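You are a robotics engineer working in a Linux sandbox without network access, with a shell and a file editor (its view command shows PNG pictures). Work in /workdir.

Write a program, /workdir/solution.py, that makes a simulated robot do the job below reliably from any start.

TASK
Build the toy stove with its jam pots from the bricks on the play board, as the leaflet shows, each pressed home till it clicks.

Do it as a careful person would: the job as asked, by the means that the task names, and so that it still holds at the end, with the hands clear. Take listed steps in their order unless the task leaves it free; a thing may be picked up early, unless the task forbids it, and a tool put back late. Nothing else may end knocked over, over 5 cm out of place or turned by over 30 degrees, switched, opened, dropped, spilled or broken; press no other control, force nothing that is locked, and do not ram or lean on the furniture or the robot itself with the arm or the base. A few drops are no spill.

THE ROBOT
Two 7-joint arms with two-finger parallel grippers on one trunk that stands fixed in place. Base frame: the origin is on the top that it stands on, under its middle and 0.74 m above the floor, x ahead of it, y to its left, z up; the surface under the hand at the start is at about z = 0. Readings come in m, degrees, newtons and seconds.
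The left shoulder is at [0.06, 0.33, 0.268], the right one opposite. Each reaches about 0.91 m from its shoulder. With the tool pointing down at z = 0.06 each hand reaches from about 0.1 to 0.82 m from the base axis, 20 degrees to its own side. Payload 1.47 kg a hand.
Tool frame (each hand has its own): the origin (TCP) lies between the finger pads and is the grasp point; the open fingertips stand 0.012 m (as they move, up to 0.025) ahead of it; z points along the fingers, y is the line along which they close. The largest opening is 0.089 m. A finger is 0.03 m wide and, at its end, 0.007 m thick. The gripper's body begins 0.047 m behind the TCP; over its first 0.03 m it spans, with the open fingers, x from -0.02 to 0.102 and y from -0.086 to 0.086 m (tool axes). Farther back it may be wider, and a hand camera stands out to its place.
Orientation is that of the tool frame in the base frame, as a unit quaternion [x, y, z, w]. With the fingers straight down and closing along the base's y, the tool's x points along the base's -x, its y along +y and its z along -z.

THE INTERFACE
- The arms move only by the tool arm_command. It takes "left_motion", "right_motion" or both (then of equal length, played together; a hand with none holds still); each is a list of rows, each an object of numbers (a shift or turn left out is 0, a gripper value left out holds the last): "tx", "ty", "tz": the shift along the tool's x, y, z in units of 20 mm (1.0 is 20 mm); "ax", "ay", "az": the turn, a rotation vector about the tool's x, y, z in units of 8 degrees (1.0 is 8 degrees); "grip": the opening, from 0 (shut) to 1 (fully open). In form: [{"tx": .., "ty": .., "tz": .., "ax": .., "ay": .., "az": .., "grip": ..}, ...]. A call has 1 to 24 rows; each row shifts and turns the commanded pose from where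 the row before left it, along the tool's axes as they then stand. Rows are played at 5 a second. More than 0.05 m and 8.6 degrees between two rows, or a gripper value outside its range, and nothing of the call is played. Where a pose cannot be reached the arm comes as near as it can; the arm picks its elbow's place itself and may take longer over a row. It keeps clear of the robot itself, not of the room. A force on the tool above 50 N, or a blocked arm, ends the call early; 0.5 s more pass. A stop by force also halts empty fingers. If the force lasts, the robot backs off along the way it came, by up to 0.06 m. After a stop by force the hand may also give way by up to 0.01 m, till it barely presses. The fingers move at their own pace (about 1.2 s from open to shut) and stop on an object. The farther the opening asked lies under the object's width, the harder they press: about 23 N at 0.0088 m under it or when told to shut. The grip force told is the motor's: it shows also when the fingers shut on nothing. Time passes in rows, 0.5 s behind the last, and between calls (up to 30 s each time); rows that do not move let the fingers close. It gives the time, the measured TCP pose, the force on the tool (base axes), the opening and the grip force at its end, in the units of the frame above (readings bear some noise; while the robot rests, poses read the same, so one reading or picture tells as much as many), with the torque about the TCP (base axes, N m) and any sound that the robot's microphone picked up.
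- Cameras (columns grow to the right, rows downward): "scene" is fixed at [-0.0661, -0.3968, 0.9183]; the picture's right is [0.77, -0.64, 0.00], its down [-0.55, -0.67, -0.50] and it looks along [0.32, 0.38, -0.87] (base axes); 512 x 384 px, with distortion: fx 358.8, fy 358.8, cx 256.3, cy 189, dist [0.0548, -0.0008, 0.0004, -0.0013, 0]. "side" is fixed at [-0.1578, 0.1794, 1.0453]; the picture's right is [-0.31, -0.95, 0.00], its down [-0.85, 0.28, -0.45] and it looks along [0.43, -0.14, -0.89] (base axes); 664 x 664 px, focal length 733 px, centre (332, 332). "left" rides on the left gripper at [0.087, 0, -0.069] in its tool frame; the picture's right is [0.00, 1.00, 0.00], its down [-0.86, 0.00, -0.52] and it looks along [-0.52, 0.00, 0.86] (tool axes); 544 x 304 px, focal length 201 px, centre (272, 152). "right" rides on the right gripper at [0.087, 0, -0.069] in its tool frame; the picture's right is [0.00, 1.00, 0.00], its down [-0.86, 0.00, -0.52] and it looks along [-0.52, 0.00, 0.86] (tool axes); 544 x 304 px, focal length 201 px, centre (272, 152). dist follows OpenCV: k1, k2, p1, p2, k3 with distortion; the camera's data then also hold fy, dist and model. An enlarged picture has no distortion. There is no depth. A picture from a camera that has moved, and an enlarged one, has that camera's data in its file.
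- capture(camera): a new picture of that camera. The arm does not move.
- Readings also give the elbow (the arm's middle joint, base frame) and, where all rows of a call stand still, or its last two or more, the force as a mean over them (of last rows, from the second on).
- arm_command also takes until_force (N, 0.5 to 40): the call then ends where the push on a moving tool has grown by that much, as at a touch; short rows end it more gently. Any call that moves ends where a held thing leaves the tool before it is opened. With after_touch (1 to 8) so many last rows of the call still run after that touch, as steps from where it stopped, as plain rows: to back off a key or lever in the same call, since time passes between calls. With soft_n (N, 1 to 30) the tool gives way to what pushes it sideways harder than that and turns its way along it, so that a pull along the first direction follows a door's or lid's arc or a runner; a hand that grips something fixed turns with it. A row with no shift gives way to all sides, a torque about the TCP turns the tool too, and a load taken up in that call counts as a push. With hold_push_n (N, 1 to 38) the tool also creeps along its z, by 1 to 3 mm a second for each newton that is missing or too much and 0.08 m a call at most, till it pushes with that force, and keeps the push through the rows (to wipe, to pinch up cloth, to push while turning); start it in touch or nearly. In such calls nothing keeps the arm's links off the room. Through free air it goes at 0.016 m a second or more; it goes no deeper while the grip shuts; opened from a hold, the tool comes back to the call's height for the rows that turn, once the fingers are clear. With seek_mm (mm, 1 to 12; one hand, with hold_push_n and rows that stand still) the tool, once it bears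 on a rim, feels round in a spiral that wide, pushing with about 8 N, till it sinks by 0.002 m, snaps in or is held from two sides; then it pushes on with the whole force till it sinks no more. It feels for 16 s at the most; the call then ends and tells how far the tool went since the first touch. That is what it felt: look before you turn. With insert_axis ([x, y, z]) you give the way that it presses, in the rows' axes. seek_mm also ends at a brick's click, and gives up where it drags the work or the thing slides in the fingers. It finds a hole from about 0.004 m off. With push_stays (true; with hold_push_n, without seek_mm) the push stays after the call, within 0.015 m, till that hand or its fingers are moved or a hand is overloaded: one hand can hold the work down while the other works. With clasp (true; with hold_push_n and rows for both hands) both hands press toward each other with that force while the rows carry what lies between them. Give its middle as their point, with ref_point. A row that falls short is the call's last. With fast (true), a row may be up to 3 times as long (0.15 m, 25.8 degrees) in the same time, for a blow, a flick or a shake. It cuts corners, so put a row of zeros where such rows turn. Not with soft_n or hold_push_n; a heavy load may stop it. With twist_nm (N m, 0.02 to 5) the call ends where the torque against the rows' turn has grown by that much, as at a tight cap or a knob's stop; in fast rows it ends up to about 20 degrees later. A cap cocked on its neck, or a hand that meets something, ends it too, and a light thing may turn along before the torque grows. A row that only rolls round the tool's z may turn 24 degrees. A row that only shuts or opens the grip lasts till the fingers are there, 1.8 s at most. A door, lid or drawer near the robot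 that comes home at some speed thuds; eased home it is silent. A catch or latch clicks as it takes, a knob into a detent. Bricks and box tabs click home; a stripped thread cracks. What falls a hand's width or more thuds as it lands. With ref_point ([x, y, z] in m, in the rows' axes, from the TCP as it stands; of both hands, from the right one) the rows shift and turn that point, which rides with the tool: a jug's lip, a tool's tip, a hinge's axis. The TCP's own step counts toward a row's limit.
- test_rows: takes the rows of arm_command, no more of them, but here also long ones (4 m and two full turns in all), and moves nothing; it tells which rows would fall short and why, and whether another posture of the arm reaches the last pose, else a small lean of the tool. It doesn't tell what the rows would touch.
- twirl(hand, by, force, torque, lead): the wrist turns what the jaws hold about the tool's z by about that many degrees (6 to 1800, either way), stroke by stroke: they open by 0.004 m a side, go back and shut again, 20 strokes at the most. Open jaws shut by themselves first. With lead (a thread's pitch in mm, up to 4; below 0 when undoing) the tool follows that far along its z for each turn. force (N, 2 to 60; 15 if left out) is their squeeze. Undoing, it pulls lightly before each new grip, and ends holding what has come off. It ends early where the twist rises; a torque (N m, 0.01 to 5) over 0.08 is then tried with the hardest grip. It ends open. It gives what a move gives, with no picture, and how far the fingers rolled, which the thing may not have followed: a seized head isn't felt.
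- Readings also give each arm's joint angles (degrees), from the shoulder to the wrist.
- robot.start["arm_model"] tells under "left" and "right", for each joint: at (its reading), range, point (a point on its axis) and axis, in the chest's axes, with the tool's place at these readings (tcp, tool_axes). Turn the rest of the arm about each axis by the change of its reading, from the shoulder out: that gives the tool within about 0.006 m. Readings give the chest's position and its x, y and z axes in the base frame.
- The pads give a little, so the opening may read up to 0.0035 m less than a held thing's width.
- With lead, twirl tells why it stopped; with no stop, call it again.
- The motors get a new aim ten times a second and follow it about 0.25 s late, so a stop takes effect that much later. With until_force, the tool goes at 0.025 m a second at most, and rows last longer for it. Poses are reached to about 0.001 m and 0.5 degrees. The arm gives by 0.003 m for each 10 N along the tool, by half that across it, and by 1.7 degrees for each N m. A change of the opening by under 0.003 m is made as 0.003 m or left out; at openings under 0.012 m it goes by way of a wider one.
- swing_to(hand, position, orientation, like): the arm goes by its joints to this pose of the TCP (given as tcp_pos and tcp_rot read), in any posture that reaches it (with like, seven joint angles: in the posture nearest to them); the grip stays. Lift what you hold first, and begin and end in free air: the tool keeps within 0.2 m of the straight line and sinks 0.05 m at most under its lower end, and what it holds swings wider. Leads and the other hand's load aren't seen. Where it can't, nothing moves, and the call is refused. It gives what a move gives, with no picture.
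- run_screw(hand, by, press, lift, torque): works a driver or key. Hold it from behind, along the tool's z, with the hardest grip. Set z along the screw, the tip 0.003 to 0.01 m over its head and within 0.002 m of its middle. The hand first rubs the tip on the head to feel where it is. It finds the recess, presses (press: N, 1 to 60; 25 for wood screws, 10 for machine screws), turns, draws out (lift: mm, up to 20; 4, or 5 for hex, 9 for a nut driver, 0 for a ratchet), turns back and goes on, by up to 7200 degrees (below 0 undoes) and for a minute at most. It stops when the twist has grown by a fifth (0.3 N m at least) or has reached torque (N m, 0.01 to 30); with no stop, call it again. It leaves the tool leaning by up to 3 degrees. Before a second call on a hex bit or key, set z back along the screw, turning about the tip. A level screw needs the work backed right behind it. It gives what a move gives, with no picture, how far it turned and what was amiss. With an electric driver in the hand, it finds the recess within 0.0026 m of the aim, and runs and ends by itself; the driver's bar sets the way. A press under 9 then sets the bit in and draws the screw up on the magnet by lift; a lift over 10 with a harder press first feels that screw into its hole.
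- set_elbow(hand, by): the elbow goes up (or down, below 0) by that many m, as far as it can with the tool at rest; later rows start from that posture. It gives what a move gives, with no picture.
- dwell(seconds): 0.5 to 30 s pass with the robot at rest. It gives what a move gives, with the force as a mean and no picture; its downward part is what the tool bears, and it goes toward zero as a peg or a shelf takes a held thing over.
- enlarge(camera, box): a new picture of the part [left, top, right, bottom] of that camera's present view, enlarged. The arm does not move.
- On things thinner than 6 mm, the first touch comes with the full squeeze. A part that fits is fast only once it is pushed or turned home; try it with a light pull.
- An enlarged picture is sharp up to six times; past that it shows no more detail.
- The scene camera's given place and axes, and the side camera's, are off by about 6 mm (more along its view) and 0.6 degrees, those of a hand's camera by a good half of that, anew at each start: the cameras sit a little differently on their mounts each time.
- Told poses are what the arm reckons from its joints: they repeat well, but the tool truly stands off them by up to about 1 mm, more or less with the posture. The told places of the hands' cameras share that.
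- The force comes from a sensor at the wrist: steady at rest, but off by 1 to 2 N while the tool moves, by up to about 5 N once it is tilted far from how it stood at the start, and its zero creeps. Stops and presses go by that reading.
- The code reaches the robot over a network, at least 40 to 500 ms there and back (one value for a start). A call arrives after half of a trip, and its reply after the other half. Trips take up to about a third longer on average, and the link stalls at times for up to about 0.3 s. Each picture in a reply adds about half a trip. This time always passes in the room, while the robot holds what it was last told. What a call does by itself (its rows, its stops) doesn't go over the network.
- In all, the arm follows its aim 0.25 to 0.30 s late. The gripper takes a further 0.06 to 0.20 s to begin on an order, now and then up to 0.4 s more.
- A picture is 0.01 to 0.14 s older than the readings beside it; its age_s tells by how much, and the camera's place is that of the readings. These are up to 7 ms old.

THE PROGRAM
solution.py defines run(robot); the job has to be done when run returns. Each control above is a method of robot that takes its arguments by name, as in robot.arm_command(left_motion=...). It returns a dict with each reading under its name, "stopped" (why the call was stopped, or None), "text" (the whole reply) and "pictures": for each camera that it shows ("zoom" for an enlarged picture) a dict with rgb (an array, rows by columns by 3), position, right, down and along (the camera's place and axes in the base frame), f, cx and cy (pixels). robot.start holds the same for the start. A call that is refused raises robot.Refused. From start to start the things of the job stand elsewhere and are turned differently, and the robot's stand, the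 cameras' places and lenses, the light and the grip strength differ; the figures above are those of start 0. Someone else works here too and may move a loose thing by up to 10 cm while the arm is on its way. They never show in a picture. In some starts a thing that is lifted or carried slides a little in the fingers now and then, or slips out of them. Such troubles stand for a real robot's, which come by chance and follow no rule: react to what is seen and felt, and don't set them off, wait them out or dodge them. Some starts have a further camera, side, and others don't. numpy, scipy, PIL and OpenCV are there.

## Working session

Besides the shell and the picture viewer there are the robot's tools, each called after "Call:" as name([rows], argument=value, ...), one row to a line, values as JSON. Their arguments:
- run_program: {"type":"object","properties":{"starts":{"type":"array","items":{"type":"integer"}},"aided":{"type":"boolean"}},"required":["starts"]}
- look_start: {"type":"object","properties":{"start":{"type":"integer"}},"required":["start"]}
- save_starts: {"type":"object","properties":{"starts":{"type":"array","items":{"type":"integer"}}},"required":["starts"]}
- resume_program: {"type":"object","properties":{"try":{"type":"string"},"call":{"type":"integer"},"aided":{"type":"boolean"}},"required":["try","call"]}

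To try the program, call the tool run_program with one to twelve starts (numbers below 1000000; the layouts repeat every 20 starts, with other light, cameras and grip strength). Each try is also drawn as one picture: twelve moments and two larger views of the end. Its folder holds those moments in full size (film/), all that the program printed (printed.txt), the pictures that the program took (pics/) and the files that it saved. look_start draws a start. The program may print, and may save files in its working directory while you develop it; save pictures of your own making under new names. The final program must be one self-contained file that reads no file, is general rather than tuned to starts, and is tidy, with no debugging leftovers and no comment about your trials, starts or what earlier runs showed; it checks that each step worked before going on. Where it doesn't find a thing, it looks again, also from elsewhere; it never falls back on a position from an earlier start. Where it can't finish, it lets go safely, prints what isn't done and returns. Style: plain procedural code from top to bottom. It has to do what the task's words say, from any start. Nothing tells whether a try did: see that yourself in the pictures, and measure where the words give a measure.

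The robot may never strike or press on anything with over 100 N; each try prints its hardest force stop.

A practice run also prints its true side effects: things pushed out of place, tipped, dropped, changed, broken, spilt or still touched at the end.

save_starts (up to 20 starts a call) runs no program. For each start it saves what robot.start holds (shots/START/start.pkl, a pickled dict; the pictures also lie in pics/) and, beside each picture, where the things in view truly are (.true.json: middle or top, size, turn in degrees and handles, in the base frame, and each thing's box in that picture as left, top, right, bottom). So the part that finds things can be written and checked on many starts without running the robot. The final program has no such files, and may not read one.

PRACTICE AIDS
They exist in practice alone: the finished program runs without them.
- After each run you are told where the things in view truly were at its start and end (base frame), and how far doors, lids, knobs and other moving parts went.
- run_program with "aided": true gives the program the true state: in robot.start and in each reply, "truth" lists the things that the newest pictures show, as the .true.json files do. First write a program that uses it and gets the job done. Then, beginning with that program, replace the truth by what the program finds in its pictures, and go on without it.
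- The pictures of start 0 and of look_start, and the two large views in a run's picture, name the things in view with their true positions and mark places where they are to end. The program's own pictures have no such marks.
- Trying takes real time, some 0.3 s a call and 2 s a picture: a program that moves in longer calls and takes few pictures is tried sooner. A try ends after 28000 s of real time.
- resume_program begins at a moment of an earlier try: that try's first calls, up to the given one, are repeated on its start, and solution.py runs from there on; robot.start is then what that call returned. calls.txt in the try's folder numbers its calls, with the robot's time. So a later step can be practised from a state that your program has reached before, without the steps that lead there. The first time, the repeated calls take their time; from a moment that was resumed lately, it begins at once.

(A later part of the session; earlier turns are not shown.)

View /workdir/v/a.png

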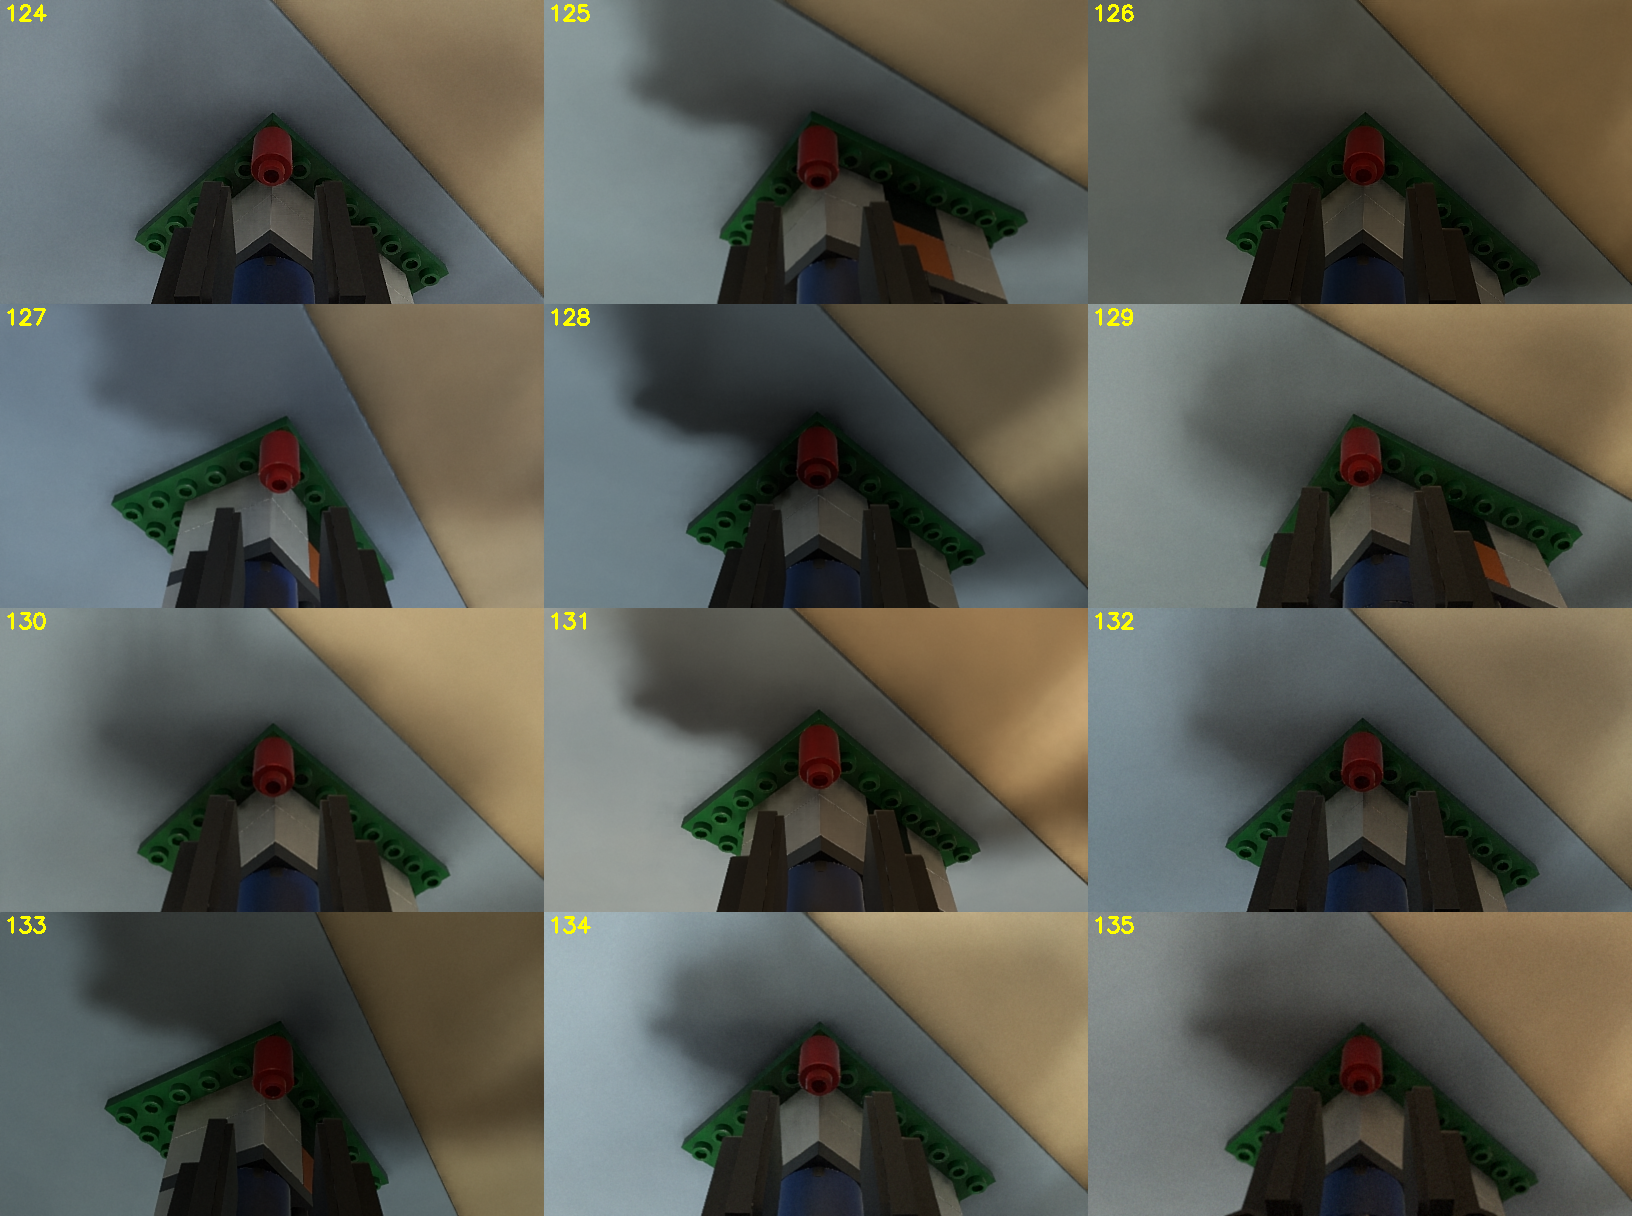

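View /workdir/runs/047_start135/film.png

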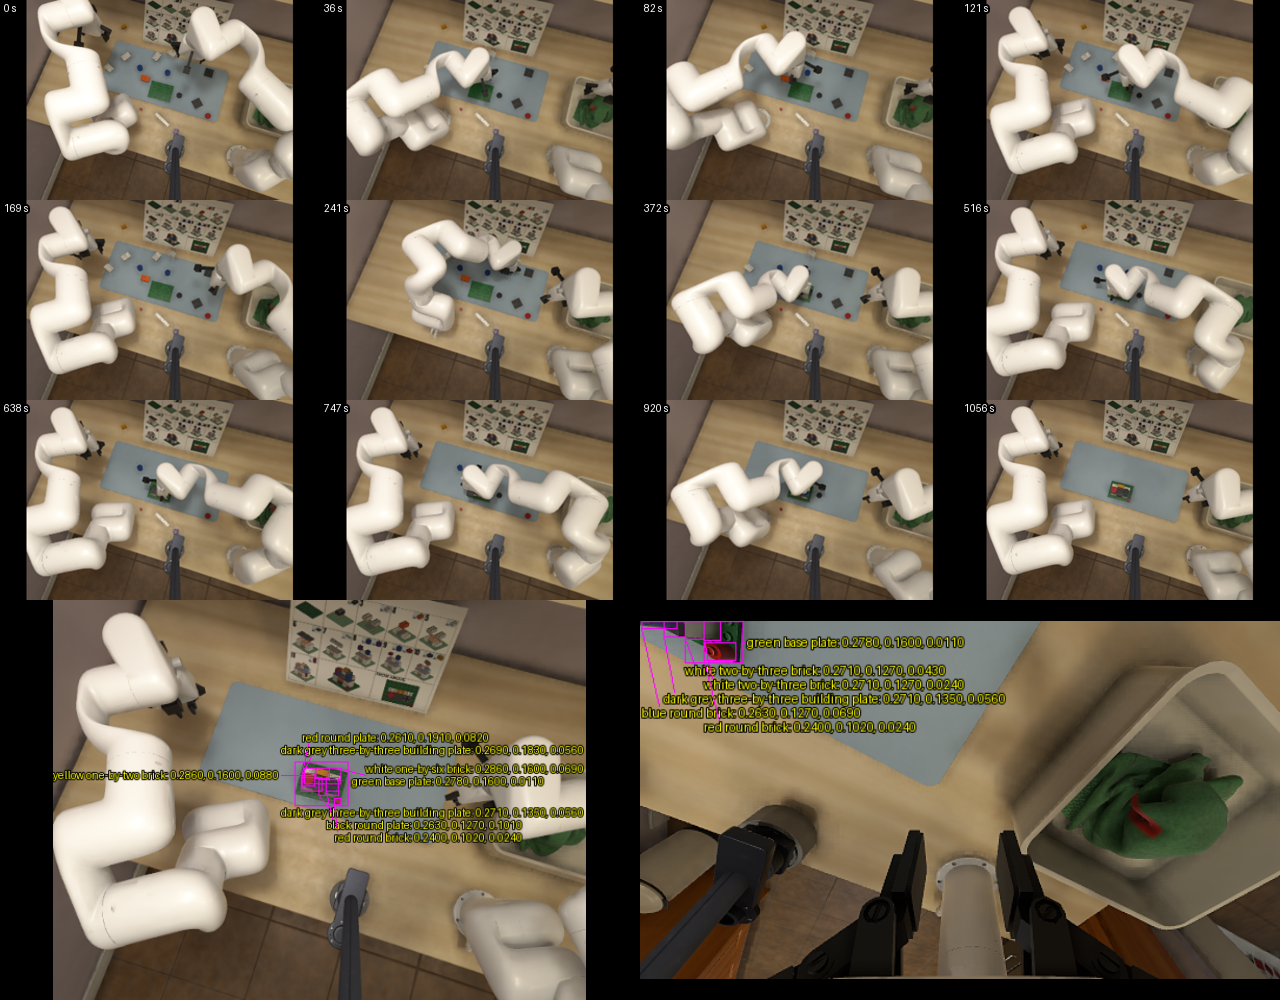

